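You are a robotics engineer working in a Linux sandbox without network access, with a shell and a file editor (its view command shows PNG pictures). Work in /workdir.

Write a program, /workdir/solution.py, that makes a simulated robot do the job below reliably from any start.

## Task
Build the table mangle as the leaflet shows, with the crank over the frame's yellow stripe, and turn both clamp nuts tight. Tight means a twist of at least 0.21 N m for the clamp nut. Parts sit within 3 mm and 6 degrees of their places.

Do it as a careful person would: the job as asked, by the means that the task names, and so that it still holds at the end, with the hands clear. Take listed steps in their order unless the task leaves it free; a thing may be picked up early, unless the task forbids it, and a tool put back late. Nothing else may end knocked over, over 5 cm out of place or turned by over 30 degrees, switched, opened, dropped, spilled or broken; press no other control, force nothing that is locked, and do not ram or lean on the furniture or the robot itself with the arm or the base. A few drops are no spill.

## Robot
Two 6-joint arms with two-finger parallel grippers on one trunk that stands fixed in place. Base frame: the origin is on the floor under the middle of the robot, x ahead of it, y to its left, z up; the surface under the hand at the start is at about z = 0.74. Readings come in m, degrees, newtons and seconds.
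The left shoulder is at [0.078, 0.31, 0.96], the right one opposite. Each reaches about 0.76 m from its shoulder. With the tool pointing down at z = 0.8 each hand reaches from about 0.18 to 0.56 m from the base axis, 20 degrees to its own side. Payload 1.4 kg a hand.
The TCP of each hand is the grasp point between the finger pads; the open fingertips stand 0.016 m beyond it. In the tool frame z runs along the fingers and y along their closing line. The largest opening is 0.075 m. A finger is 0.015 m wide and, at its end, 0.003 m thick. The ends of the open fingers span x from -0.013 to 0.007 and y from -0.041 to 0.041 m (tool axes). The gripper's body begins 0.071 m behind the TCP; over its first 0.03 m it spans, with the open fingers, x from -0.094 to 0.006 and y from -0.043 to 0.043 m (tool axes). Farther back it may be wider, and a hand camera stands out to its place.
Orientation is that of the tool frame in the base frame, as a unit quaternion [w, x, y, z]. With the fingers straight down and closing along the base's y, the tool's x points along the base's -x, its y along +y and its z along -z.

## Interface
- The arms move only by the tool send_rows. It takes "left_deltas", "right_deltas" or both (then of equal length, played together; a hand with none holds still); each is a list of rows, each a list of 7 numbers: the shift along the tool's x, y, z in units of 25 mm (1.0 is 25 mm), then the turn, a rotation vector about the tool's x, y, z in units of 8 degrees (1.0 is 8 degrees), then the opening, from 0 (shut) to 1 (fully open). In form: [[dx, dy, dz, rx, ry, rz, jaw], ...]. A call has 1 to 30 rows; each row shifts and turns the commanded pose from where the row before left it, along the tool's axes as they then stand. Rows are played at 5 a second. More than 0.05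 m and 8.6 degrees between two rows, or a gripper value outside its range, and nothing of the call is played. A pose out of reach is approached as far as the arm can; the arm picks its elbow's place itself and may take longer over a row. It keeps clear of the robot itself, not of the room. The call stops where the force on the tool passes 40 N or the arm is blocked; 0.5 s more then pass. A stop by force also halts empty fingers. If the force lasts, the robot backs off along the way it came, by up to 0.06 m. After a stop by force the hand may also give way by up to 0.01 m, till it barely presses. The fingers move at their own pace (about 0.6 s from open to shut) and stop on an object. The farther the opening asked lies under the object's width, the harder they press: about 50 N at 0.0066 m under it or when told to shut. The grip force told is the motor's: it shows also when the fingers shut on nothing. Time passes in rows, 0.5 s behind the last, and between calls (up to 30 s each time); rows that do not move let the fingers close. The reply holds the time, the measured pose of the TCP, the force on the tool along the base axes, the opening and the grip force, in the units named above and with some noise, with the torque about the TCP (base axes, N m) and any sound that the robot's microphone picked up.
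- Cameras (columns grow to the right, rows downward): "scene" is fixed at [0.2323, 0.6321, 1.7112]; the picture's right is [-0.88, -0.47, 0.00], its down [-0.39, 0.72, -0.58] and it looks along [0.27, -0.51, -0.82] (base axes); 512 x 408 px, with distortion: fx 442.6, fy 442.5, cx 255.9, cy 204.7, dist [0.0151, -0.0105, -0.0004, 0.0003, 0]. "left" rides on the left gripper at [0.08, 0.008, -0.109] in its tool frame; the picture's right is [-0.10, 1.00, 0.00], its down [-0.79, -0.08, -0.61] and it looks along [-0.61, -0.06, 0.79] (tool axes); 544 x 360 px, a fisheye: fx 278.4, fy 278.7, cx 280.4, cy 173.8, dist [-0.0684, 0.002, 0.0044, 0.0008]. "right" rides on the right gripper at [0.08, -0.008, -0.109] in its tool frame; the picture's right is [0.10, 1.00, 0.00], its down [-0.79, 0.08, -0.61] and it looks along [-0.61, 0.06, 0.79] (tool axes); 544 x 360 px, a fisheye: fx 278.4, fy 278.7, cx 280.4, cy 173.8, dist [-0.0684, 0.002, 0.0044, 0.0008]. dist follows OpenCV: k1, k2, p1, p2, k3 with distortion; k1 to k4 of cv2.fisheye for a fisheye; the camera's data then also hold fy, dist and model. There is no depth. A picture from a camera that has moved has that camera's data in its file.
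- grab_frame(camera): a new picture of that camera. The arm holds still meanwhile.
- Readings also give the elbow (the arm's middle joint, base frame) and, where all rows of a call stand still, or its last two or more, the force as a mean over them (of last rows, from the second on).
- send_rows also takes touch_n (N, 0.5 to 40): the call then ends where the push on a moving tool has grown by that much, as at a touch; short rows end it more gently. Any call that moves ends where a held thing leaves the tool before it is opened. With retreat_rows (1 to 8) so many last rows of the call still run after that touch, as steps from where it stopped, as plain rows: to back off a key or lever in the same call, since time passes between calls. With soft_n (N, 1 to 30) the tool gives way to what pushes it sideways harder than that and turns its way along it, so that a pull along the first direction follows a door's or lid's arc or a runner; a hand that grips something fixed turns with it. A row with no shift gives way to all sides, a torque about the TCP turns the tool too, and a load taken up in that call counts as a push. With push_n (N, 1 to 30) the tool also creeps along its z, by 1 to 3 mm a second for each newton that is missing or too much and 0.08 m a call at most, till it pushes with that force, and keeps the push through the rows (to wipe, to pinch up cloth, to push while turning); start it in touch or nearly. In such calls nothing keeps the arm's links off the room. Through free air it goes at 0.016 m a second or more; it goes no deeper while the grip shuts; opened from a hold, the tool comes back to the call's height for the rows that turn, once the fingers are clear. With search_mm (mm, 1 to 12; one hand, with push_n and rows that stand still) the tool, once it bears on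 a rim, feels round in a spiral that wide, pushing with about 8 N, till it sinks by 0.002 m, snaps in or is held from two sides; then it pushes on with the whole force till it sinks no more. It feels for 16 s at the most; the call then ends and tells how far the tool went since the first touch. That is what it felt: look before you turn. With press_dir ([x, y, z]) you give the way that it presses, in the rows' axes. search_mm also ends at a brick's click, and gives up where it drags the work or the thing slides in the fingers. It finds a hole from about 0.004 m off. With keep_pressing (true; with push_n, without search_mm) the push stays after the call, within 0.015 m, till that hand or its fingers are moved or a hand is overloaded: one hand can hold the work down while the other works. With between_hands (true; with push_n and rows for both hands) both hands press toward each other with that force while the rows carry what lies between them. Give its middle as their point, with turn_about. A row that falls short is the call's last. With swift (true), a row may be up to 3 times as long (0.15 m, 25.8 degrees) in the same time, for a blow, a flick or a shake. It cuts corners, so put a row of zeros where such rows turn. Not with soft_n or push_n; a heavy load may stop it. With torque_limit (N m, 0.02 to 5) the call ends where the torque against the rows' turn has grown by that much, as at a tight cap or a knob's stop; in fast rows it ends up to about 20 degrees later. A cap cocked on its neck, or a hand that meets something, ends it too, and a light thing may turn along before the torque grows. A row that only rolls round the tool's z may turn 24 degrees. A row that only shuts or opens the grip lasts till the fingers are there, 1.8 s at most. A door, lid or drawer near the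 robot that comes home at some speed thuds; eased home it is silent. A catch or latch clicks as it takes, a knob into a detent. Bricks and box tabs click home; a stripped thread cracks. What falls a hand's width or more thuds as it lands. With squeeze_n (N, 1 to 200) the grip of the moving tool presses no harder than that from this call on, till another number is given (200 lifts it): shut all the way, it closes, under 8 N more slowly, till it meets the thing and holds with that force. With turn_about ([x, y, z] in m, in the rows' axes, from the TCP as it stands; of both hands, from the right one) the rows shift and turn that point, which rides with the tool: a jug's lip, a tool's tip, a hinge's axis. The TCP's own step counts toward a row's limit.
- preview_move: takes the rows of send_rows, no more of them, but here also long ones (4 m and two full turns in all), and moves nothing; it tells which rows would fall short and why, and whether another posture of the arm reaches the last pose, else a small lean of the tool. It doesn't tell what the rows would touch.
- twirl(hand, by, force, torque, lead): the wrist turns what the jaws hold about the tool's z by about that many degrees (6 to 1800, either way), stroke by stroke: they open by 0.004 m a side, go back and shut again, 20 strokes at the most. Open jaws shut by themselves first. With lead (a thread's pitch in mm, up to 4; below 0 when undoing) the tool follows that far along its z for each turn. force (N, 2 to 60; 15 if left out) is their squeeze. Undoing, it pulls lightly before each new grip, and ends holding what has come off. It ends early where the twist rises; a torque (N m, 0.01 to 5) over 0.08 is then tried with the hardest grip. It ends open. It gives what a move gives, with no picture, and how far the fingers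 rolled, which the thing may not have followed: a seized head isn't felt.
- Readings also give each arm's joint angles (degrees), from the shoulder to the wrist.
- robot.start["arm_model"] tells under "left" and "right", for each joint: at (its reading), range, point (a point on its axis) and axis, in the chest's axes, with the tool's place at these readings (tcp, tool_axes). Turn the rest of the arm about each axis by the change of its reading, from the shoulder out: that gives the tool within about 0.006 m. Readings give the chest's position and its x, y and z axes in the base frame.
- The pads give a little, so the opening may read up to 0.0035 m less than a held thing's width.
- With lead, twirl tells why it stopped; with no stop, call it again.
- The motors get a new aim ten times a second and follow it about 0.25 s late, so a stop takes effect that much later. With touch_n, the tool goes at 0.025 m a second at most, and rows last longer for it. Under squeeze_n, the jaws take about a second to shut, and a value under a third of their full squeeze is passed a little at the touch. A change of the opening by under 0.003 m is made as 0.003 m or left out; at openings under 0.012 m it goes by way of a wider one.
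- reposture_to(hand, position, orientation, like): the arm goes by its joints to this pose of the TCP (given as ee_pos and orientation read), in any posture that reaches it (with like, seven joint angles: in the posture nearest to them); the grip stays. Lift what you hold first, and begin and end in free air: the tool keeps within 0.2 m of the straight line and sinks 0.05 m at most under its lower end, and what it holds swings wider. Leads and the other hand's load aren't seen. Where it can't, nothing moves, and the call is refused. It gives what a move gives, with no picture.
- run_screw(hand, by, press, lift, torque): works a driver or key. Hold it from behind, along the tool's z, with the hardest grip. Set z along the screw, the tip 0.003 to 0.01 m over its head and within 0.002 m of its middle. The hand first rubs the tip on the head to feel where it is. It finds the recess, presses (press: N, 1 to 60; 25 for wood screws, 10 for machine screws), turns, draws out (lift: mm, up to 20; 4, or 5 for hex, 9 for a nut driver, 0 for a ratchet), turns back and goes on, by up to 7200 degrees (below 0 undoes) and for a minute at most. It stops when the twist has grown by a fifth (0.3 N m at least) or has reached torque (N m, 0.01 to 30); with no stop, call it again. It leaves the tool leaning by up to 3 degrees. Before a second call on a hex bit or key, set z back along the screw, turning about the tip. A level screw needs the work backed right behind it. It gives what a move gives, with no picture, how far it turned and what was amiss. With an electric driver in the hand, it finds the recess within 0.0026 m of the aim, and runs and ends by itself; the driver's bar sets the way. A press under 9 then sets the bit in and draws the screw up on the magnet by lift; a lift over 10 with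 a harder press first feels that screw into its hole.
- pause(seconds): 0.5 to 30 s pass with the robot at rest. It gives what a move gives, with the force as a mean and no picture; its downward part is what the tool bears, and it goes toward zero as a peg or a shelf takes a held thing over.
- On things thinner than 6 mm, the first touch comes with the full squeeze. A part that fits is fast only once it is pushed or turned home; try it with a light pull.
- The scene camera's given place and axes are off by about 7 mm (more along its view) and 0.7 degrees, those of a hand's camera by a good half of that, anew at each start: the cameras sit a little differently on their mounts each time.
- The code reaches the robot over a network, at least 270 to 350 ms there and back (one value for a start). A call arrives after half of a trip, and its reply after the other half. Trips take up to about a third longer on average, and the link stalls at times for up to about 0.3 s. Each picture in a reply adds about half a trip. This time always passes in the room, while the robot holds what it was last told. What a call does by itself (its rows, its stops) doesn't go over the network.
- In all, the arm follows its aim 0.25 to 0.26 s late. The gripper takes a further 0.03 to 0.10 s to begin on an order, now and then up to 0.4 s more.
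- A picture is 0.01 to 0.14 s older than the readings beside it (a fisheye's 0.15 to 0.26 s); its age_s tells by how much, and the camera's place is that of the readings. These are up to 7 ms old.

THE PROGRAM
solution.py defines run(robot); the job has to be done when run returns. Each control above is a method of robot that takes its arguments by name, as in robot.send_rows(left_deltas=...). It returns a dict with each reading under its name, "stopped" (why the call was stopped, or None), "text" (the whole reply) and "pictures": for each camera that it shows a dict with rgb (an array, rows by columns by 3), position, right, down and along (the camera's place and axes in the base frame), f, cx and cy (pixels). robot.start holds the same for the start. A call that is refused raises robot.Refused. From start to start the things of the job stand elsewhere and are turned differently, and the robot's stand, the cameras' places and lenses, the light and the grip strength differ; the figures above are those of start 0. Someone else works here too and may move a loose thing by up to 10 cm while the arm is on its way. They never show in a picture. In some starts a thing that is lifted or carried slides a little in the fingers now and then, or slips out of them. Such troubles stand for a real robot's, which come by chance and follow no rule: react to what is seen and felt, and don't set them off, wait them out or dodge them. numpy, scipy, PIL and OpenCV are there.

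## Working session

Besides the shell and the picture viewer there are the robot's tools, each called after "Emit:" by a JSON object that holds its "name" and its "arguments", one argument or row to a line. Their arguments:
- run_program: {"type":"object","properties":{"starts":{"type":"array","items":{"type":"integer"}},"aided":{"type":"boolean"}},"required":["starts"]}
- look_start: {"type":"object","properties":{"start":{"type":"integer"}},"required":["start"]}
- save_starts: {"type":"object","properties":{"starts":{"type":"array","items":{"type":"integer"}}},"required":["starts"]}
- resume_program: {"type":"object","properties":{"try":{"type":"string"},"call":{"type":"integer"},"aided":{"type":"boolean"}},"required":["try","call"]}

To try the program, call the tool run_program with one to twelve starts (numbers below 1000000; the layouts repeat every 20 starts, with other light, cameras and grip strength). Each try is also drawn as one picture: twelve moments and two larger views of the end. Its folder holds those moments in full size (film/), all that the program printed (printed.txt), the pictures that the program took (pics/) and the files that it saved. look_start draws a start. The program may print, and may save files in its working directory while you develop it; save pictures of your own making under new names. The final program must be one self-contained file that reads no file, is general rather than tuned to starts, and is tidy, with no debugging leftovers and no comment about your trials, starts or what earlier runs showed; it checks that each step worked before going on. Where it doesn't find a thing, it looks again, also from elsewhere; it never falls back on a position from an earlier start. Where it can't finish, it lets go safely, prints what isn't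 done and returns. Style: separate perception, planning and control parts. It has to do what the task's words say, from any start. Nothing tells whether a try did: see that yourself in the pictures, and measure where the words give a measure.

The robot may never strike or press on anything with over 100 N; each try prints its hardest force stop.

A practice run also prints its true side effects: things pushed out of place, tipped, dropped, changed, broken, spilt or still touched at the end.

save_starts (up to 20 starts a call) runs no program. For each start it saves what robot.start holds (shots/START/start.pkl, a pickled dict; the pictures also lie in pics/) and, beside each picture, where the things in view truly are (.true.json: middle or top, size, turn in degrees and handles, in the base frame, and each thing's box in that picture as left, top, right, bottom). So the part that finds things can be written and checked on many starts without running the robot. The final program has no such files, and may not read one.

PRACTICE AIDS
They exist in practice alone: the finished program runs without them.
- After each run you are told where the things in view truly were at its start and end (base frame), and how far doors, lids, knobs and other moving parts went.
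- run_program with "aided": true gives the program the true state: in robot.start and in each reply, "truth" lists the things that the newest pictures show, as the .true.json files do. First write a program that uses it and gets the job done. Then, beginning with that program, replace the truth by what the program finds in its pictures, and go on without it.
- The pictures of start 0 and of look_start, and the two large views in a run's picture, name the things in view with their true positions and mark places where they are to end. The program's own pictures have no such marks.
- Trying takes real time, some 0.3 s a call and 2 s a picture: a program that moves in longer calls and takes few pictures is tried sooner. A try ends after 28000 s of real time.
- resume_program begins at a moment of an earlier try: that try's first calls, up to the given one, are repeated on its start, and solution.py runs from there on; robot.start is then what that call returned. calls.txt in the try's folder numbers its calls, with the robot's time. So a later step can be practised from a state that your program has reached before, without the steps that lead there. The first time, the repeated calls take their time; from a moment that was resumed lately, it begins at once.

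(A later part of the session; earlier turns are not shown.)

View /workdir/v/a.png

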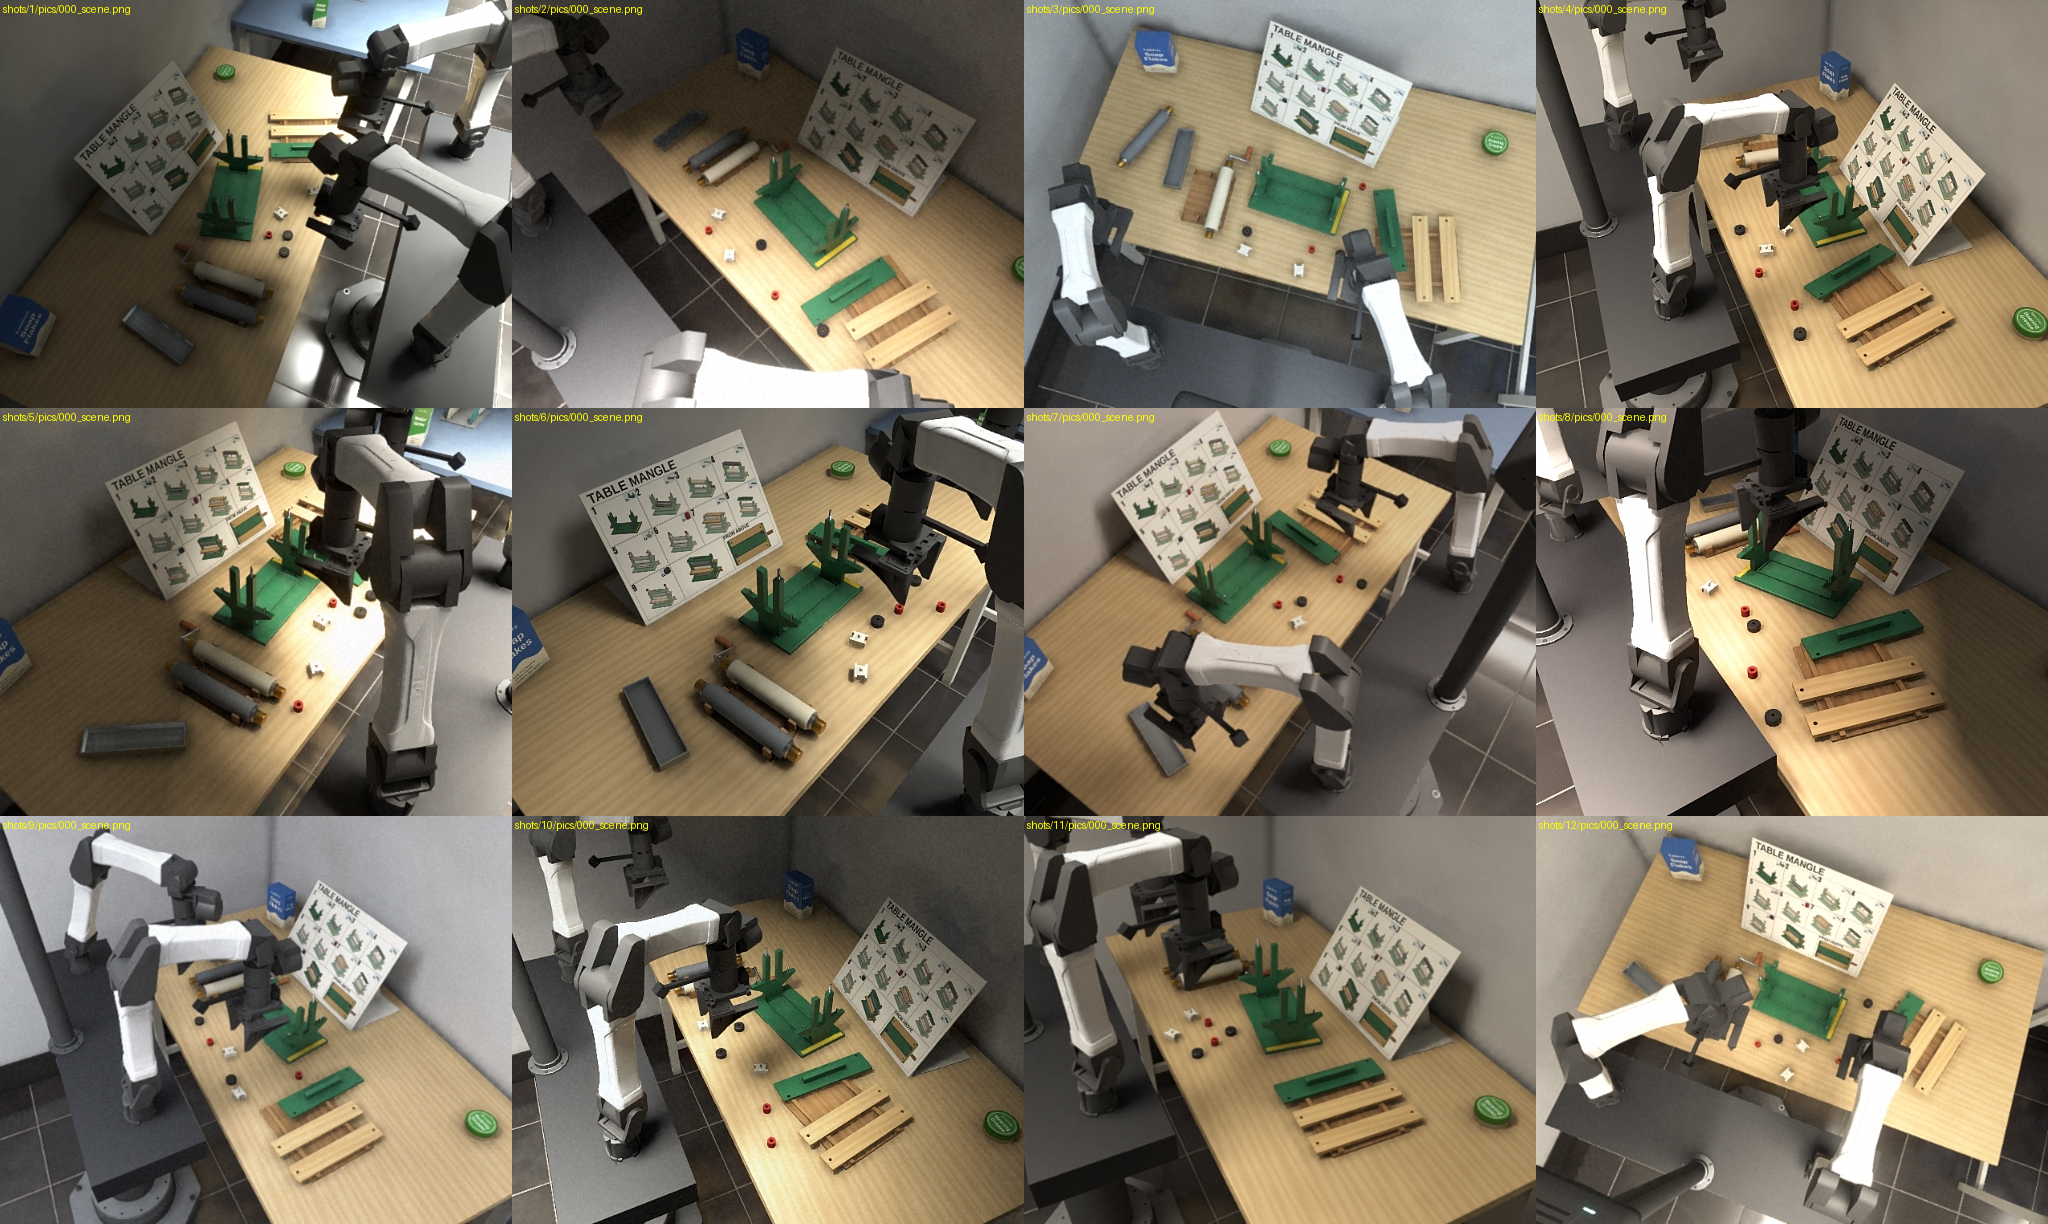

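View /workdir/v/b.png

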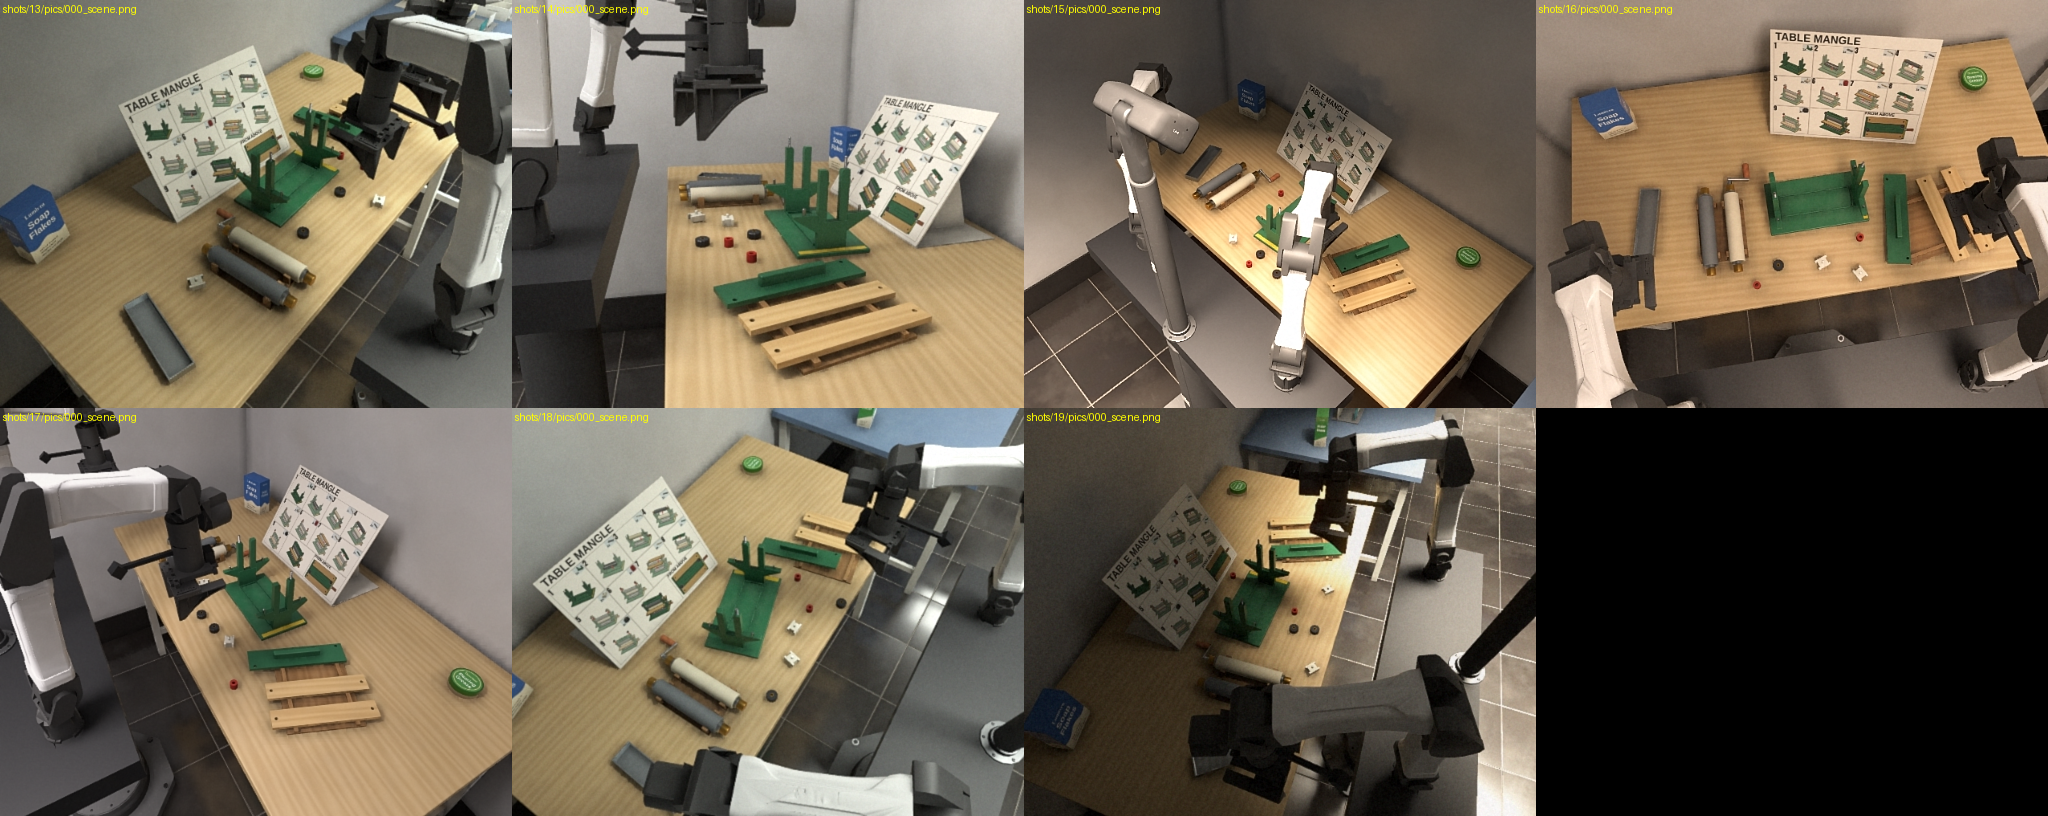

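Emit:
{"name": "look_start", "arguments": {
  "start": 1
}}

```text
time: 0.0
left_ee_pos: [0.2909, 0.1639, 0.9849]
left_orientation: [0.001, 0.001, 1.0, -0.002]
left_ft_force: [0.0, 0.1, -0.6]
left_wrist_torque: [0.02, 0.02, 0.02]
left_finger_gap: 0.0749
left_grip_force: 0.0
left_joint angles: [26.2, 7.4, 0.0, 95.6, 76.8, 89.8, 26.1]
left_elbow: [0.1079, 0.276, 1.2221]
right_ee_pos: [0.3032, -0.1357, 0.9853]
right_orientation: [0.0, -0.003, 1.0, 0.005]
right_ft_force: [0.5, -0.6, 0.5]
right_wrist_torque: [0.01, -0.01, 0.01]
right_finger_gap: 0.0749
right_grip_force: 0.1
right_joint angles: [29.5, 12.7, 0.0, 89.3, 77.8, 89.5, 29.2]
right_elbow: [0.128, -0.2619, 1.2181]
chest position: [-0.0, -0.0, 0.9601]
chest axes: [[1.0, 0.0, 0.0], [0.0, 1.0, 0.0], [0.0, 0.0, 1.0]]
pictures: runs/002_start1/pics/000_scene.png, runs/002_start1/pics/000_right.png, runs/002_start1/pics/000_left.png
```

```bash
cd /workdir; cat > truth.py <<'E'
import json
def truth(s):
    d={}
    for c in ['scene','left','right']:
        for t in json.load(open(f'/workdir/shots/{s}/pics/000_{c}.true.json'))['things']:
            d[(t['name'],tuple(t['centre']))]=t
    return [d[k] for k in sorted(d)]
E
python3 -c "
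from truth import *
names=['mangle frame','crank roller','pressure roller','roller rest','drip pan','mangle top bar','feed board','ribbed board','bearing block','rubber spring','clamp nut']
for n in names:
    print(n)
    for s in range(20):
        print('  ',s,' | '.join('%.3f %.3f %.3f y%d t%d'%(*t['centre'],t['yaw'],t['tilt']) for t in truth(s) if t['name']==n))
print(set(t['name'] for s in range(20) for t in truth(s)))
print(set((t['name'],tuple(t['size'])) for s in range(20) for t in truth(s)))
"
```

```text
mangle frame
   0 0.555 0.059 0.836 y-93 t0
   1 0.637 0.041 0.836 y-75 t0
   2 0.602 -0.082 0.836 y-95 t0
   3 0.590 0.053 0.836 y-95 t0
   4 0.529 -0.039 0.836 y-91 t0
   5 0.516 -0.036 0.836 y-87 t0
   6 0.566 0.066 0.836 y-89 t0
   7 0.590 -0.055 0.836 y-94 t0
   8 0.483 0.002 0.836 y115 t0
   9 0.532 -0.087 0.836 y-80 t0
   10 0.592 0.010 0.836 y-80 t0
   11 0.553 -0.055 0.836 y-99 t0
   12 0.501 -0.086 0.836 y-94 t0
   13 0.558 0.070 0.836 y-89 t0
   14 0.549 -0.046 0.836 y-88 t0
   15 0.510 0.115 0.836 y-175 t0
   16 0.545 -0.040 0.836 y-90 t0
   17 0.627 -0.067 0.836 y-92 t0
   18 0.630 -0.041 0.836 y-72 t0
   19 0.567 -0.079 0.836 y-92 t0
crank roller
   0 0.548 0.279 0.759 y8 t70
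   1 0.568 0.268 0.759 y3 t70
   2 0.609 0.181 0.759 y0 t70
   3 0.557 0.258 0.759 y2 t70
   4 0.513 0.185 0.759 y-7 t70
   5 0.475 0.178 0.759 y3 t70
   6 0.480 0.290 0.759 y3 t70
   7 0.483 0.150 0.759 y-2 t70
   8 0.458 0.224 0.759 y1 t70
   9 0.514 0.122 0.759 y0 t70
   10 0.467 0.227 0.759 y0 t70
   11 0.497 0.193 0.759 y2 t70
   12 0.469 0.122 0.759 y0 t70
   13 0.480 0.282 0.759 y2 t70
   14 0.426 0.171 0.759 y1 t70
   15 0.482 0.358 0.759 y2 t70
   16 0.536 0.170 0.759 y-1 t70
   17 0.583 0.209 0.759 y8 t70
   18 0.621 0.178 0.759 y0 t70
   19 0.526 0.130 0.759 y2 t70
pressure roller
   0 0.503 0.362 0.766 y8 t0
   1 0.531 0.355 0.766 y3 t0
   2 0.577 0.270 0.766 y0 t0
   3 0.661 0.553 0.760 y158 t0
   4 0.412 0.462 0.760 y-16 t0
   5 0.437 0.264 0.766 y3 t0
   6 0.442 0.377 0.766 y3 t0
   7 0.453 0.239 0.766 y-2 t0
   8 0.424 0.312 0.766 y1 t0
   9 0.480 0.210 0.766 y0 t0
   10 0.434 0.315 0.766 y0 t0
   11 0.461 0.281 0.766 y2 t0
   12 0.436 0.211 0.766 y0 t0
   13 0.444 0.369 0.766 y2 t0
   14 0.392 0.258 0.766 y1 t0
   15 0.447 0.446 0.766 y2 t0
   16 0.505 0.259 0.766 y-1 t0
   17 0.539 0.292 0.766 y8 t0
   18 0.588 0.267 0.766 y0 t0
   19 0.490 0.217 0.766 y2 t0
roller rest
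   0 0.508 0.327 0.754 y-82 t0
   1 0.533 0.320 0.754 y-87 t0
   2 0.577 0.235 0.754 y-90 t0
   3 0.523 0.311 0.754 y-88 t0
   4 0.487 0.242 0.754 y-97 t0
   5 0.439 0.229 0.754 y-87 t0
   6 0.444 0.342 0.754 y-87 t0
   7 0.452 0.204 0.754 y-92 t0
   8 0.425 0.277 0.754 y-89 t0
   9 0.481 0.175 0.754 y-90 t0
   10 0.434 0.280 0.754 y-90 t0
   11 0.462 0.246 0.754 y-88 t0
   12 0.436 0.176 0.754 y-90 t0
   13 0.446 0.334 0.754 y-88 t0
   14 0.393 0.223 0.754 y-89 t0
   15 0.448 0.411 0.754 y-88 t0
   16 0.505 0.224 0.754 y-91 t0
   17 0.544 0.258 0.754 y-82 t0
   18 0.588 0.232 0.754 y-90 t0
   19 0.491 0.182 0.754 y-88 t0
drip pan
   0 0.616 0.486 0.750 y22 t0
   1 0.643 0.475 0.750 y170 t0
   2 0.552 0.423 0.750 y7 t0
   3 0.621 0.432 0.750 y-176 t0
   4 0.384 0.363 0.750 y-4 t0
   5 0.491 0.427 0.750 y41 t0
   6 0.570 0.484 0.750 y-16 t0
   7 0.457 0.427 0.750 y-19 t0
   8 0.535 0.436 0.750 y170 t0
   9 0.537 0.384 0.750 y-114 t0
   10 0.509 0.471 0.750 y-69 t0
   11 0.509 0.451 0.750 y-47 t0
   12 0.394 0.391 0.750 y69 t0
   13 0.490 0.579 0.750 y167 t0
   14 0.426 0.400 0.750 y-19 t0
   15 0.473 0.574 0.750 y22 t0
   16 0.559 0.421 0.750 y-9 t0
   17 0.562 0.468 0.750 y57 t0
   18 0.560 0.437 0.750 y-3 t0
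   19 0.452 0.364 0.750 y-143 t0
mangle top bar
   0 0.573 -0.191 0.766 y5 t5
   1 0.483 -0.225 0.768 y24 t0
   2 0.534 -0.305 0.768 y-11 t0
   3 0.561 -0.220 0.767 y19 t6
   4 0.497 -0.277 0.765 y-166 t15
   5 0.485 -0.244 0.767 y176 t6
   6 0.596 -0.180 0.768 y-175 t0
   7 0.522 -0.284 0.768 y-9 t0
   8 0.488 -0.232 0.768 y169 t0
   9 0.511 -0.362 0.768 y-171 t6
   10 0.556 -0.224 0.768 y2 t0
   11 0.543 -0.336 0.768 y-3 t0
   12 0.523 -0.390 0.768 y-15 t0
   13 0.615 -0.232 0.768 y4 t0
   14 0.442 -0.293 0.768 y15 t0
   15 0.591 -0.146 0.768 y161 t0
   16 0.464 -0.246 0.768 y170 t0
   17 0.591 -0.302 0.768 y157 t0
   18 0.604 -0.301 0.767 y-169 t6
   19 0.477 -0.365 0.768 y23 t0
feed board
   0 0.499 -0.311 0.758 y12 t0 | 0.515 -0.384 0.758 y12 t0
   1 0.517 -0.303 0.758 y24 t0 | 0.547 -0.372 0.758 y24 t0
   2 0.555 -0.477 0.758 y-14 t0 | 0.572 -0.404 0.758 y-14 t0
   3 0.501 -0.324 0.758 y13 t0 | 0.519 -0.397 0.758 y13 t0
   4 0.514 -0.416 0.758 y8 t0 | 0.525 -0.490 0.758 y8 t0
   5 0.567 -0.445 0.758 y-2 t0 | 0.569 -0.370 0.758 y-2 t0
   6 0.561 -0.275 0.758 y1 t0 | 0.563 -0.350 0.758 y1 t0
   7 0.475 -0.465 0.758 y-1 t0 | 0.477 -0.390 0.758 y-1 t0
   8 0.384 -0.394 0.758 y-16 t0 | 0.405 -0.322 0.758 y-16 t0
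   9 0.439 -0.455 0.758 y4 t0 | 0.445 -0.530 0.758 y4 t0
   10 0.545 -0.346 0.758 y11 t0 | 0.560 -0.420 0.758 y11 t0
   11 0.534 -0.496 0.758 y-3 t0 | 0.538 -0.421 0.758 y-3 t0
   12 0.481 -0.544 0.758 y-15 t0 | 0.500 -0.472 0.758 y-15 t0
   13 0.544 -0.387 0.758 y-1 t0 | 0.546 -0.312 0.758 y-1 t0
   14 0.464 -0.375 0.758 y15 t0 | 0.483 -0.448 0.758 y15 t0
   15 0.479 -0.262 0.758 y-22 t0 | 0.507 -0.193 0.758 y-22 t0
   16 0.447 -0.366 0.758 y10 t0 | 0.460 -0.439 0.758 y10 t0
   17 0.550 -0.475 0.758 y-23 t0 | 0.579 -0.406 0.758 y-23 t0
   18 0.531 -0.395 0.758 y10 t0 | 0.544 -0.469 0.758 y10 t0
   19 0.510 -0.443 0.758 y23 t0 | 0.540 -0.512 0.758 y23 t0
ribbed board
   0 0.497 -0.301 0.747 y-78 t0
   1 0.513 -0.294 0.747 y-66 t0
   2 0.575 -0.394 0.747 y-104 t0
   3 0.499 -0.314 0.747 y-77 t0
   4 0.513 -0.406 0.747 y-82 t0
   5 0.570 -0.360 0.747 y-92 t0
   6 0.561 -0.265 0.747 y-89 t0
   7 0.477 -0.380 0.747 y-91 t0
   8 0.408 -0.312 0.747 y-106 t0
   9 0.438 -0.445 0.747 y-86 t0
   10 0.543 -0.336 0.747 y-79 t0
   11 
   12 0.503 -0.462 0.747 y-105 t0
   13 0.547 -0.302 0.747 y-91 t0
   14 0.461 -0.366 0.747 y-75 t0
   15 0.511 -0.184 0.747 y-112 t0
   16 0.445 -0.356 0.747 y-80 t0
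   17 0.583 -0.397 0.747 y-113 t0
   18 0.529 -0.385 0.747 y-80 t0
   19 0.506 -0.434 0.747 y-67 t0
bearing block
   0 0.343 0.248 0.753 y43 t0 | 0.359 0.038 0.753 y-136 t0
   1 0.420 -0.079 0.753 y124 t0 | 0.484 0.035 0.753 y69 t0
   2 0.380 -0.030 0.753 y138 t0 | 0.438 0.088 0.753 y-153 t0
   3 0.381 0.000 0.753 y-79 t0 | 0.398 0.164 0.753 y170 t0
   4 0.328 -0.135 0.753 y-105 t0 | 0.401 -0.082 0.753 y16 t0
   5 0.309 0.082 0.753 y46 t0 | 0.369 -0.040 0.753 y-92 t0
   6 0.354 0.143 0.753 y-146 t0 | 0.408 0.073 0.753 y108 t0
   7 0.291 0.092 0.753 y89 t0 | 0.367 -0.028 0.753 y152 t0
   8 0.244 0.152 0.753 y108 t0 | 0.293 0.083 0.753 y-65 t0
   9 0.314 -0.269 0.753 y-174 t0 | 0.353 -0.123 0.753 y81 t0
   10 0.344 0.082 0.753 y-6 t0 | 0.426 -0.132 0.753 y69 t0
   11 0.277 -0.009 0.753 y-152 t0 | 0.349 0.054 0.753 y10 t0
   12 0.277 -0.126 0.753 y63 t0 | 0.375 -0.140 0.753 y-24 t0
   13 0.344 -0.022 0.753 y-163 t0 | 0.520 0.446 0.753 y150 t0
   14 0.307 0.066 0.753 y-72 t0 | 0.375 0.030 0.753 y-3 t0
   15 0.309 0.210 0.753 y139 t0 | 0.350 -0.067 0.753 y27 t0
   16 0.333 -0.119 0.753 y-62 t0 | 0.377 -0.028 0.753 y-160 t0
   17 0.466 -0.162 0.753 y150 t0 | 0.509 0.108 0.753 y70 t0
   18 0.440 0.020 0.753 y74 t0 | 0.482 -0.066 0.753 y177 t0
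   19 0.328 0.075 0.753 y-40 t0 | 0.359 -0.218 0.753 y-44 t0
rubber spring
   0 0.426 0.033 0.748 y116 t0 | 0.488 -0.118 0.748 y-55 t0
   1 0.384 -0.011 0.748 y-128 t0 | 0.491 0.114 0.748 y0 t0
   2 0.387 0.068 0.748 y57 t0 | 0.393 -0.190 0.748 y69 t0
   3 0.449 -0.021 0.748 y-18 t0 | 0.672 -0.119 0.748 y46 t0
   4 0.285 -0.197 0.748 y72 t0 | 0.330 -0.320 0.748 y-130 t0
   5 0.288 0.183 0.748 y129 t0 | 0.382 -0.111 0.748 y63 t0
   6 0.328 -0.131 0.748 y26 t0 | 0.394 -0.063 0.748 y-116 t0
   7 0.352 -0.219 0.748 y-79 t0 | 0.443 -0.047 0.748 y-62 t0
   8 0.251 -0.195 0.748 y-61 t0 | 0.324 -0.031 0.748 y103 t0
   9 0.320 -0.059 0.748 y-98 t0 | 0.486 -0.283 0.748 y26 t0
   10 0.359 -0.342 0.748 y130 t0 | 0.389 -0.251 0.748 y-9 t0
   11 0.364 -0.080 0.748 y121 t0 | 0.377 0.004 0.748 y9 t0
   12 0.334 -0.008 0.748 y-96 t0 | 0.370 -0.259 0.748 y-156 t0
   13 0.445 -0.125 0.748 y-148 t0 | 0.519 -0.124 0.748 y-144 t0
   14 0.363 -0.091 0.748 y-49 t0 | 0.396 -0.169 0.748 y159 t0
   15 0.280 0.096 0.748 y-1 t0 | 0.574 0.257 0.748 y52 t0
   16 0.345 0.150 0.748 y-145 t0 | 0.428 -0.140 0.748 y30 t0
   17 0.412 -0.295 0.748 y113 t0 | 0.446 0.071 0.748 y151 t0
   18 0.478 -0.144 0.748 y-130 t0 | 0.562 -0.222 0.748 y-94 t0
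   19 0.437 -0.100 0.748 y-23 t0 | 0.682 -0.175 0.748 y-116 t0
clamp nut
   0 0.327 -0.163 0.747 y-124 t0 | 0.371 -0.098 0.747 y-85 t0
   1 0.432 0.148 0.747 y-84 t0 | 0.441 0.094 0.747 y-164 t0
   2 0.417 -0.329 0.747 y-67 t0 | 0.463 -0.061 0.747 y127 t0
   3 0.454 0.172 0.747 y29 t0 | 0.455 -0.102 0.747 y-3 t0
   4 0.288 -0.039 0.747 y44 t0 | 0.311 -0.395 0.747 y-135 t0
   5 0.314 -0.124 0.747 y-176 t0 | 0.320 -0.192 0.747 y-20 t0
   6 0.409 0.000 0.747 y-4 t0 | 0.417 -0.173 0.747 y-140 t0
   7 0.293 -0.240 0.747 y127 t0 | 0.398 -0.093 0.747 y-89 t0
   8 0.230 -0.305 0.747 y-11 t0 | 0.318 -0.081 0.747 y156 t0
   9 0.317 -0.215 0.747 y48 t0 | 0.326 0.039 0.747 y102 t0
   10 0.354 -0.036 0.747 y107 t0 | 0.436 0.040 0.747 y-133 t0
   11 0.311 -0.103 0.747 y41 t0 | 0.417 -0.055 0.747 y-150 t0
   12 0.371 -0.062 0.747 y-168 t0 | 0.575 -0.288 0.747 y-72 t0
   13 0.430 0.184 0.747 y54 t0 | 0.439 0.007 0.747 y109 t0
   14 0.311 -0.075 0.747 y-30 t0 | 0.421 -0.055 0.747 y-46 t0
   15 0.318 0.008 0.747 y-138 t0 | 0.333 0.102 0.747 y-170 t0
   16 0.388 0.088 0.747 y22 t0 | 0.438 -0.555 0.747 y-87 t0
   17 0.444 -0.022 0.747 y62 t0 | 0.453 -0.093 0.747 y-39 t0
   18 0.411 -0.209 0.747 y81 t0 | 0.432 0.132 0.747 y27 t0
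   19 0.357 -0.055 0.747 y33 t0 | 0.419 -0.038 0.747 y44 t0
{'crank roller', 'ribbed board', 'feed board', 'rubber spring', 'pressure roller', 'mangle top bar', 'roller rest', 'clamp nut', 'mangle frame', 'bearing block', 'drip pan'}
{('crank roller', (0.305, 0.04, 0.079)), ('rubber spring', (0.019, 0.018, 0.017)), ('pressure roller', (0.24, 0.04, 0.04)), ('feed board', (0.244, 0.044, 0.009)), ('mangle top bar', (0.25, 0.06, 0.028)), ('clamp nut', (0.03, 0.029, 0.015)), ('drip pan', (0.189, 0.053, 0.02)), ('mangle frame', (0.27, 0.156, 0.192)), ('ribbed board', (0.23, 0.18, 0.014)), ('roller rest', (0.126, 0.164, 0.028)), ('bearing block', (0.026, 0.034, 0.027))}
```

View /workdir/runs/002_start1/pics/000_right.png

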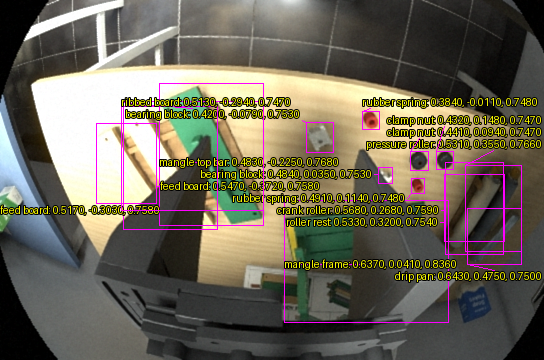

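```bash
cd /workdir; cat > t0.py <<'E'
import pickle, numpy as np, cv2
np.set_printoptions(precision=4,suppress=True,linewidth=160)
from scipy.spatial.transform import Rotation as Ro
d=pickle.load(open('shots/0/start.pkl','rb'))
p=d['pictures']['scene']
def ray(u,v):
    K=np.array([[p['f'],0,p['cx']],[0,p['fy'],p['cy']],[0,0,1]])
    x=cv2.undistortPoints(np.array([[[u,v]]],float),K,p['dist'])[0,0]
    return x[0]*p['right']+x[1]*p['down']+p['along']
for u,v in [(157,235),(229,127)]:
    r=ray(u,v); print(p['position']+r*(0.74-p['position'][2])/r[2])
for u,v in [(76,149),(173,41)]:
    r=ray(u,v); print([ (p['position']+r*(z-p['position'][2])/r[2]) for z in (0.95,1.0)])
# zero-pose arm model
for s in [0,1,5]:
  d=pickle.load(open(f'shots/{s}/start.pkl','rb'))
  print(s,d['chest position'],d['left_ee_pos'],d['right_ee_pos'],d['left_orientation'])
  for h in ['left','right']:
    m=d['arm_model'][h]
    pts=np.array(m['point']); ax=np.array(m['axis']); tcp=np.array(m['tcp']); R=np.array(m['tool_axes']).T
    ref=[0,0,0,90,90,90,0]
    for j in range(7):
        if j==2: continue
        Q=Ro.from_rotvec(ax[j]/np.linalg.norm(ax[j])*np.radians(ref[j]-m['at'][j])).as_matrix()
        for k in range(j+1,7):
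            pts[k]=pts[j]+Q@(pts[k]-pts[j]); ax[k]=Q@ax[k]
        tcp=pts[j]+Q@(tcp-pts[j]); R=Q@R
    if s==0: print(h); print(np.c_[pts,ax]); print(tcp); print(R)
  for c in ['left','right']:
    p=d['pictures'][c]; q=d[c+'_orientation']; R=Ro.from_quat([*q[1:],q[0]]).as_matrix()
    print(c,R.T@(p['position']-d[c+'_ee_pos']),R.T@p['right'],R.T@p['down'],R.T@p['along'],p['f'],p['fy'],p['cx'],p['cy'],p['dist'],p['rgb'].shape)
for s in range(20):
  d=pickle.load(open(f'shots/{s}/start.pkl','rb')); p=d['pictures']['scene']; l=d['pictures']['left'];r=d['pictures']['right']
  print(s,p['position'],p['f'],p['rgb'].shape,p['model'],'|',l['f'],l['cx'],l['cy'],l['rgb'].shape,r['f'],d['left_ee_pos'],d['right_ee_pos'])
E
python3 t0.py
```

```text
[0.7344 0.2312 0.74  ]
[ 0.7663 -0.1901  0.74  ]
[array([0.9257, 0.2159, 0.95  ]), array([0.8801, 0.2432, 1.    ])]
[array([ 0.9622, -0.2318,  0.95  ]), array([ 0.9143, -0.175 ,  1.    ])]
0 [0.0001, -0.0, 0.9598] [0.2759, 0.4447, 1.0171] [0.3574, -0.2275, 0.9841] [0.001, -0.001, 1.0, 0.006]
left
[[ 0.06    0.3    -0.0409  0.      0.     -1.    ]
 [ 0.08    0.3    -0.     -0.0001  1.      0.    ]
 [ 0.08    0.3    -0.      0.      0.      0.    ]
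 [ 0.08    0.3     0.264  -0.0001  1.     -0.    ]
 [ 0.325   0.3     0.324  -0.0001  1.     -0.    ]
 [ 0.3645  0.3001  0.2501  1.      0.0001  0.    ]
 [ 0.325   0.3     0.2147  0.     -0.0001  1.    ]]
[0.281  0.3    0.0837]
[[-1.     -0.0001 -0.    ]
 [-0.0001  1.      0.0001]
 [-0.0001  0.0001 -1.    ]]
right
[[ 0.06   -0.3    -0.0409  0.      0.      1.    ]
 [ 0.08   -0.3     0.     -0.      1.      0.    ]
 [ 0.08   -0.3     0.      0.      0.      0.    ]
 [ 0.08   -0.3     0.264  -0.      1.     -0.    ]
 [ 0.325  -0.2999  0.324  -0.      1.     -0.    ]
 [ 0.3645 -0.3     0.25   -1.     -0.      0.0001]
 [ 0.325  -0.3     0.2147 -0.0001  0.     -1.    ]]
[ 0.281  -0.3     0.0837]
[[-1.     -0.0001 -0.0001]
 [-0.0001  1.      0.    ]
 [ 0.0001  0.     -1.    ]]
left [ 0.0798  0.0085 -0.1092] [-0.0974  0.9953  0.0005] [-0.7861 -0.0767 -0.6134] [-0.6105 -0.0602  0.7898] 278.4 278.7 280.4 173.8 [-0.0684  0.002   0.0044  0.0008] (360, 544, 3)
right [ 0.0795 -0.0076 -0.1091] [0.098  0.9951 0.0005] [-0.7858  0.0776 -0.6136] [-0.6106  0.0598  0.7897] 278.4 278.7 280.4 173.8 [-0.0684  0.002   0.0044  0.0008] (360, 544, 3)
1 [-0.0, -0.0, 0.9601] [0.2909, 0.1639, 0.9849] [0.3032, -0.1357, 0.9853] [0.001, 0.001, 1.0, -0.002]
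left [ 0.079   0.0081 -0.1092] [-0.0982  0.9951  0.0016] [-0.7872 -0.0767 -0.6119] [-0.6087 -0.0613  0.791 ] 278.4 278.7 280.4 173.8 [-0.0684  0.002   0.0044  0.0008] (360, 544, 3)
right [ 0.0791 -0.0082 -0.1089] [0.096  0.9954 0.0013] [-0.7867  0.0766 -0.6126] [-0.6099  0.0578  0.7904] 278.4 278.7 280.4 173.8 [-0.0684  0.002   0.0044  0.0008] (360, 544, 3)
5 [0.0002, 0.0, 0.9599] [0.2706, 0.0415, 0.9851] [0.3215, -0.2288, 0.9841] [0.004, 0.002, 1.0, -0.001]
left [ 0.0808  0.0086 -0.1093] [-0.0956  0.9954  0.0006] [-0.7869 -0.0752 -0.6124] [-0.6096 -0.059   0.7905] 278.4 278.7 280.4 173.8 [-0.0684  0.002   0.0044  0.0008] (360, 544, 3)
right [ 0.0798 -0.0066 -0.109 ] [ 0.0983  0.9951 -0.0008] [-0.788   0.0772 -0.6108] [-0.6078  0.0607  0.7917] 278.4 278.7 280.4 173.8 [-0.0684  0.002   0.0044  0.0008] (360, 544, 3)
0 [0.2323 0.6321 1.7112] 442.6 (408, 512, 3) radial | 278.4 280.4 173.8 (360, 544, 3) 278.4 [0.2759, 0.4447, 1.0171] [0.3574, -0.2275, 0.9841]
1 [0.3239 0.6104 1.7221] 384.6 (408, 512, 3) radial | 278.4 280.4 173.8 (360, 544, 3) 278.4 [0.2909, 0.1639, 0.9849] [0.3032, -0.1357, 0.9853]
2 [ 0.1098 -0.4813  1.7417] 429.2 (408, 512, 3) radial | 278.4 280.4 173.8 (360, 544, 3) 278.4 [0.2997, 0.4003, 0.9817] [0.2091, -0.5143, 0.9843]
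3 [ 0.0887 -0.0534  2.2511] 541.9 (408, 512, 3) radial | 278.4 280.4 173.8 (360, 544, 3) 278.4 [0.2629, 0.4605, 1.0097] [0.293, -0.1535, 0.9836]
4 [ 0.0334 -0.9991  1.7764] 534.2 (408, 512, 3) radial | 278.4 280.4 173.8 (360, 544, 3) 278.4 [0.296, 0.4122, 0.9815] [0.3158, -0.2355, 0.9838]
5 [0.0525 0.6478 1.5507] 466.4 (408, 512, 3) radial | 278.4 280.4 173.8 (360, 544, 3) 278.4 [0.2706, 0.0415, 0.9851] [0.3215, -0.2288, 0.9841]
6 [0.089  0.6907 1.5108] 478.7 (408, 512, 3) radial | 278.4 280.4 173.8 (360, 544, 3) 278.4 [0.3139, 0.1089, 0.9848] [0.2988, -0.1455, 1.0249]
7 [-0.0318  0.6526  1.9679] 541.9 (408, 512, 3) radial | 278.4 280.4 173.8 (360, 544, 3) 278.4 [0.2974, 0.4047, 0.9833] [0.3254, -0.223, 0.985]
8 [-0.006  -0.7562  1.4334] 478.9 (408, 512, 3) radial | 278.4 280.4 173.8 (360, 544, 3) 278.4 [0.2828, 0.4336, 0.9834] [0.3039, -0.1453, 1.0104]
9 [-0.0052 -1.0238  1.7631] 494.8 (408, 512, 3) radial | 278.4 280.4 173.8 (360, 544, 3) 278.4 [0.2719, 0.0341, 0.9857] [0.3119, -0.2926, 0.9847]
10 [ 0.0749 -0.9439  1.7218] 515.6 (408, 512, 3) radial | 278.4 280.4 173.8 (360, 544, 3) 278.4 [0.2766, 0.4404, 0.9816] [0.2949, -0.1557, 0.9838]
11 [ 0.0404 -1.1066  1.5806] 541.9 (408, 512, 3) radial | 278.4 280.4 173.8 (360, 544, 3) 278.4 [0.2642, 0.076, 1.0239] [0.2663, -0.2012, 1.0339]
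12 [ 0.1735 -0.1994  1.9117] 383.7 (408, 512, 3) radial | 278.4 280.4 173.8 (360, 544, 3) 278.4 [0.2698, 0.0484, 0.9848] [0.2959, -0.3092, 1.0035]
13 [0.0574 0.7886 1.5226] 433.9 (408, 512, 3) radial | 278.4 280.4 173.8 (360, 544, 3) 278.4 [0.3081, 0.1259, 0.9839] [0.3006, -0.1366, 0.9837]
14 [ 0.2693 -0.9465  1.1118] 460.4 (408, 512, 3) radial | 278.4 280.4 173.8 (360, 544, 3) 278.4 [0.268, 0.0588, 0.9841] [0.3078, -0.2449, 1.0061]
15 [-0.3824 -0.7353  2.1313] 541.9 (408, 512, 3) radial | 278.4 280.4 173.8 (360, 544, 3) 278.4 [0.2388, 0.4833, 1.0302] [0.3146, -0.1085, 0.9858]
16 [0.1779 0.069  1.8901] 437.0 (408, 512, 3) radial | 278.4 280.4 173.8 (360, 544, 3) 278.4 [0.3028, 0.3889, 0.9829] [0.3303, -0.3432, 0.9845]
17 [ 0.1859 -0.7879  1.4842] 368.2 (408, 512, 3) radial | 278.4 280.4 173.8 (360, 544, 3) 278.4 [0.2881, 0.4271, 0.9815] [0.33, -0.2144, 0.9848]
18 [0.2312 0.4516 1.7314] 410.1 (408, 512, 3) radial | 278.4 280.4 173.8 (360, 544, 3) 278.4 [0.2909, 0.415, 0.9812] [0.3303, -0.2141, 0.9842]
19 [0.264  0.5502 1.6828] 357.5 (408, 512, 3) radial | 278.4 280.4 173.8 (360, 544, 3) 278.4 [0.2941, 0.406, 0.9823] [0.3315, -0.2138, 0.9842]
```

```bash
mkdir -p /workdir/src && cd /workdir && cat > src/x_base.py <<'E'
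import pickle, time
import numpy as np, cv2
from scipy.spatial.transform import Rotation
np.set_printoptions(precision=4,suppress=True,linewidth=170)

def rot(v): return Rotation.from_rotvec(np.asarray(v,float)).as_matrix()
def rotvec(R): return Rotation.from_matrix(R).as_rotvec()
def rx(d): return rot([np.radians(d),0,0])
def ry(d): return rot([0,np.radians(d),0])
def rz(d): return rot([0,0,np.radians(d)])
def pose(R=np.eye(3),p=(0,0,0)):
    T=np.eye(4); T[:3,:3]=R; T[:3,3]=p; return T
def inv(T): return pose(T[:3,:3].T,-T[:3,:3].T@T[:3,3])
DOWN=np.diag([-1.,1,-1])
def tool(yaw,tilt=0,roll=0): return rz(yaw)@ry(-tilt)@rx(roll)@DOWN
def ik(side,T):
    """joint angles (deg) [q1,q2,q4,q5,q6,q7] in a right-handed convention and margin"""
    s=1 if side=='left' else -1
    R=T[:3,:3]; W=T[:3,3]+R@np.array([-0.044,0,-0.1663])-np.array([0.06,0.3*s,0.96])
    q1=np.degrees(np.arctan2(W[1],W[0])); Rl=rz(-q1)@R
    z=Rl[:,2]; q6=np.degrees(np.arcsin(np.clip(z[1],-1,1))); pitch=np.degrees(np.arctan2(-z[0],-z[2]))
    Rr=(ry(pitch)@rx(q6)).T@Rl@DOWN.T; q7=np.degrees(np.arctan2(Rr[1,0],Rr[0,0]))
    a=np.hypot(W[0],W[1])-0.02+0.074*np.sin(np.radians(pitch)); b=W[2]+0.074*np.cos(np.radians(pitch))
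    l1,l2=0.264,np.hypot(0.245,0.06); d=np.hypot(a,b)
    c=(d*d-l1*l1-l2*l2)/(2*l1*l2)
    if c>1: return None,-(d-l1-l2)*1000
    e=np.arccos(c); q2=np.degrees(np.arctan2(a,b)-np.arctan2(l2*np.sin(e),l1+l2*np.cos(e)))
    q4=np.degrees(e)+np.degrees(np.arctan2(0.06,0.245)); q5=180+pitch-q2-q4
    m=min(118-q2,q2+88,175-q4,np.degrees(e)-10,88-q5,q5+88,88-abs(q6),118-abs(q7))
    return np.array([q1,q2,q4,q5,q6,q7]),m
LOG=[]
class Arm:
    def __init__(s,robot,side):
        s.r=robot; s.side=side; s.jaw=1.0; s.take(robot.start); s.cmd=s.T.copy()
    def take(s,rep):
        s.rep=rep; q=rep[s.side+'_orientation']
        s.T=pose(Rotation.from_quat([*q[1:],q[0]]).as_matrix(),rep[s.side+'_ee_pos'])
    def rows(s,A,B,step=0.03,turn=6,jaw=None):
        jaw=s.jaw if jaw is None else jaw
        w=rotvec(A[:3,:3].T@B[:3,:3]); d=B[:3,3]-A[:3,3]
        n=max(1,int(np.ceil(max(np.linalg.norm(d)/step,np.degrees(np.linalg.norm(w))/turn))))
        return [[*((A[:3,:3]@rot(w*i/n)).T@d/n/0.025),*(np.degrees(w)/n/8),jaw] for i in range(n)]
    def send(s,rows,**kw):
        for i in range(0,len(rows),30):
            rep=s.r.send_rows(**{s.side+'_deltas':[[float(x) for x in r] for r in rows[i:i+30]]},**kw); s.take(rep)
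            LOG.append(dict(kind='move',side=s.side,rep={k:v for k,v in rep.items() if k!='pictures'}))
            if rep['stopped']: print('STOP',rep['stopped']); break
        return rep
    def go(s,T,frm=None,**kw):
        o={k:kw.pop(k) for k in ('step','turn','jaw') if k in kw}
        if 'jaw' in o: s.jaw=o['jaw']
        rep=s.send(s.rows(s.cmd if frm is None else frm,T,**o),**kw); s.cmd=T.copy()
        e=inv(T)@s.T
        print(s.side,'go',T[:3,3],'err mm',(s.T[:3,3]-T[:3,3])*1000,'deg',np.degrees(rotvec(s.T[:3,:3]@T[:3,:3].T)).round(2),'F',rep[s.side+'_ft_force'],'t',rep['time'])
        return rep
    def look(s,cam=None,tag=''):
        rep=s.r.grab_frame(camera=cam or s.side)
        LOG.append(dict(kind='pic',side=s.side,cam=cam or s.side,tag=tag,rep=rep,T=s.T.copy()))
        return rep
def save():
    pickle.dump(LOG,open('log.pkl','wb'))
CAM={'left':np.array([0.08,0.008,-0.109]),'right':np.array([0.08,-0.008,-0.109])}
def at_cam(side,R,c): return pose(R,np.array(c)-R@CAM[side])
E
cat > t1.py <<'E'
exec(open('src/x_base.py').read())
d=pickle.load(open('shots/0/start.pkl','rb'))
for side in ['left','right']:
    q=d[side+'_orientation']; T=pose(Rotation.from_quat([*q[1:],q[0]]).as_matrix(),d[side+'_ee_pos'])
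    print(ik(side,T),d[side+'_joint angles'])
for side,yaw,tilt,c in [('right',10,60,(0.55,-0.15,1.0)),('right',20,55,(0.56,-0.18,0.99)),('left',-20,55,(0.56,0.12,1.0)),('left',-30,55,(0.54,0.05,1.0)),('right',20,55,(0.54,-0.08,1.0))]:
    T=at_cam(side,tool(yaw,tilt),c); print(T[:3,3],ik(side,T))
E
python3 t1.py
```

```text
(array([ 28.8156,   5.6214,  90.2223,  83.7251,   0.5476, -28.7031]), np.float64(4.274906433232346)) [-28.8, 5.6, 0.0, 90.3, 83.7, 90.6, -28.7]
(array([ 11.8401,  16.7943,  84.2978,  78.7252,   0.3129, -11.8406]), np.float64(9.274803564942246)) [11.8, 16.8, 0.0, 84.3, 78.7, 89.6, 11.8]
[ 0.681  -0.1188  1.0148] (array([17.721 , 46.5185, 50.0394, 23.6685, -6.6815, -3.8781]), np.float64(26.278608953777116))
[ 0.6843 -0.1263  0.993 ] (array([14.6353, 52.2658, 41.1162, 31.7363,  4.3924,  3.0831]), np.float64(17.355368283433897))
[0.6843 0.0663 1.003 ] (None, np.float64(-5.946006019522942))
[ 0.6531 -0.0245  1.003 ] (None, np.float64(-14.576134021562936))
[ 0.6643 -0.0263  1.003 ] (None, np.float64(-3.4976968457904323))
```

```bash
cd /workdir && cat > src/e1.py <<'E'
def run(robot):
    L,R=Arm(robot,'left'),Arm(robot,'right')
    try:
        L.go(pose(tool(0),[0.30,0.35,1.0]))
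        L.go(L.cmd); L.go(L.cmd)
        for yaw,tilt,c in [(10,50,(0.50,-0.17,1.0)),(15,60,(0.55,-0.15,0.99)),(20,65,(0.56,-0.12,0.97)),(0,60,(0.57,-0.19,0.97))]:
            T=at_cam('right',tool(yaw,tilt),c); print(ik('right',T)); R.go(T); R.go(T); R.look()
        R.go(pose(tool(0),[0.30,-0.35,1.0]))
        for yaw,tilt,c in [(-30,50,(0.48,0.08,1.0)),(-30,60,(0.53,0.08,0.99)),(-35,65,(0.53,0.04,1.0))]:
            T=at_cam('left',tool(yaw,tilt),c); print(ik('left',T)); L.go(T); L.go(T); L.look()
        print(L.rep['text']); print(L.rep.keys()); print(L.rep.get('truth'))
        L.look('scene')
    finally: save()
E
cat src/x_base.py src/e1.py > solution.py
```

```text
(no output)
```

Emit:
{"name": "run_program", "arguments": {
  "starts": [12],
  "aided": true
}}

```text
start 12: the program ran to its end; ended at 34 s after 26 calls; force stops 0; side effects: none; picture: runs/003_start12/film.png
truly, at the start (base frame, m): mangle frame middle [0.501, -0.086, 0.836], turned -94.0 degrees; crank roller middle [0.469, 0.122, 0.759], turned 0.0 degrees; pressure roller middle [0.436, 0.211, 0.766], turned 0.0 degrees; drip pan middle [0.394, 0.391, 0.75], turned 69.0 degrees; mangle top bar middle [0.523, -0.39, 0.768], turned -15.0 degrees; bearing block middle [0.277, -0.126, 0.753], turned 63.0 degrees; feed board middle [0.481, -0.544, 0.758], turned -15.0 degrees; rubber spring middle [0.37, -0.259, 0.748], turned -156.0 degrees; bearing block middle [0.375, -0.14, 0.753], turned -24.0 degrees; feed board middle [0.5, -0.472, 0.758], turned -15.0 degrees; rubber spring middle [0.334, -0.008, 0.748], turned -96.0 degrees; clamp nut middle [0.575, -0.288, 0.747], turned -72.0 degrees; clamp nut middle [0.371, -0.062, 0.747], turned -168.0 degrees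; roller rest middle [0.436, 0.176, 0.754], turned -90.0 degrees; ribbed board middle [0.503, -0.462, 0.747], turned -105.0 degrees
truly, at the end (base frame, m): mangle frame middle [0.501, -0.086, 0.836], turned -94.0 degrees; crank roller middle [0.469, 0.122, 0.759], turned 0.0 degrees; pressure roller middle [0.436, 0.211, 0.766], turned 0.0 degrees; drip pan middle [0.394, 0.391, 0.75], turned 69.0 degrees; mangle top bar middle [0.523, -0.39, 0.768], turned -15.0 degrees; bearing block middle [0.277, -0.126, 0.753], turned 63.0 degrees; feed board middle [0.481, -0.544, 0.758], turned -15.0 degrees; rubber spring middle [0.37, -0.259, 0.748], turned -156.0 degrees; bearing block middle [0.375, -0.14, 0.753], turned -24.0 degrees; feed board middle [0.5, -0.472, 0.758], turned -15.0 degrees; rubber spring middle [0.334, -0.008, 0.748], turned -96.0 degrees; clamp nut middle [0.575, -0.288, 0.747], turned -72.0 degrees; clamp nut middle [0.371, -0.062, 0.747], turned -168.0 degrees; leaflet middle [0.762, -0.029, 0.873], turned -95.0 degrees; ribbed board middle [0.503, -0.462, 0.747], turned -105.0 degrees; roller rest middle [0.436, 0.176, 0.754], turned -90.0 degrees
force', 'right_wrist_torque', 'right_finger_gap', 'right_grip_force', 'right_joint angles', 'right_elbow', "left joints allow a turn about the tool's z of", 'chest position', 'chest axes', 'truth', 'pictures'])
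[{'name': 'mangle frame', 'centre': [0.501, -0.086, 0.836], 'size': [0.27, 0.156, 0.192], 'yaw': -94.0, 'tilt': 0, 'foot_top_z': [0.74, 0.932]}, {'name': 'crank roller', 'centre': [0.469, 0.122, 0.759], 'size': [0.305, 0.04, 0.079], 'yaw': 0.0, 'tilt': 70, 'foot_top_z': [0.727, 0.792]}, {'name': 'pressure roller', 'centre': [0.436, 0.211, 0.766], 'size': [0.24, 0.04, 0.04], 'yaw': 0.0, 'tilt': 0, 'foot_top_z': [0.746, 0.786]}, {'name': 'drip pan', 'centre': [0.394, 0.391, 0.75], 'size': [0.189, 0.053, 0.02], 'yaw': 69.0, 'tilt': 0, 'foot_top_z': [0.74, 0.76]}, {'name': 'mangle top bar', 'centre': [0.523, -0.39, 0.768], 'size': [0.25, 0.06, 0.028], 'yaw': -15.0, 'tilt': 0, 'foot_top_z': [0.754, 0.782]}, {'name': 'bearing block', 'centre': [0.277, -0.126, 0.753], 'size': [0.026, 0.034, 0.027], 'yaw': 63.0, 'tilt': 0, 'foot_top_z': [0.74, 0.767]}, {'name': 'feed board', 'centre': [0.481, -0.544, 0.758], 'size': [0.244, 0.044, 0.009], 'yaw': -15.0, 'tilt': 0, 'foot_top_z': [0.754, 0.763]}, {'name': 'rubber spring', 'centre': [0.37, -0.259, 0.748], 'size': [0.019, 0.018, 0.017], 'yaw': -156.0, 'tilt': 0, 'foot_top_z': [0.74, 0.757]}, {'name': 'bearing block', 'centre': [0.375, -0.14, 0.753], 'size': [0.026, 0.034, 0.027], 'yaw': -24.0, 'tilt': 0, 'foot_top_z': [0.74, 0.767]}, {'name': 'feed board', 'centre': [0.5, -0.472, 0.758], 'size': [0.244, 0.044, 0.009], 'yaw': -15.0, 'tilt': 0, 'foot_top_z': [0.754, 0.763]}, {'name': 'rubber spring', 'centre': [0.334, -0.008, 0.748], 'size': [0.019, 0.018, 0.017], 'yaw': -96.0, 'tilt': 0, 'foot_top_z': [0.74, 0.757]}, {'name': 'clamp nut', 'centre': [0.575, -0.288, 0.747], 'size': [0.03, 0.029, 0.015], 'yaw': -72.0, 'tilt': 0, 'foot_top_z': [0.74, 0.755]}, {'name': 'clamp nut', 'centre': [0.371, -0.062, 0.747], 'size': [0.03, 0.029, 0.015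], 'yaw': -168.0, 'tilt': 0, 'foot_top_z': [0.74, 0.755]}, {'name': 'leaflet', 'centre': [0.762, -0.029, 0.873], 'size': [0.42, 0.193, 0.265], 'yaw': -95.0, 'tilt': 0, 'foot_top_z': [0.74, 1.005]}, {'name': 'ribbed board', 'centre': [0.503, -0.462, 0.747], 'size': [0.23, 0.18, 0.014], 'yaw': -105.0, 'tilt': 0, 'foot_top_z': [0.74, 0.754]}, {'name': 'roller rest', 'centre': [0.436, 0.176, 0.754], 'size': [0.126, 0.164, 0.028], 'yaw': -90.0, 'tilt': 0, 'foot_top_z': [0.74, 0.768]}]
```

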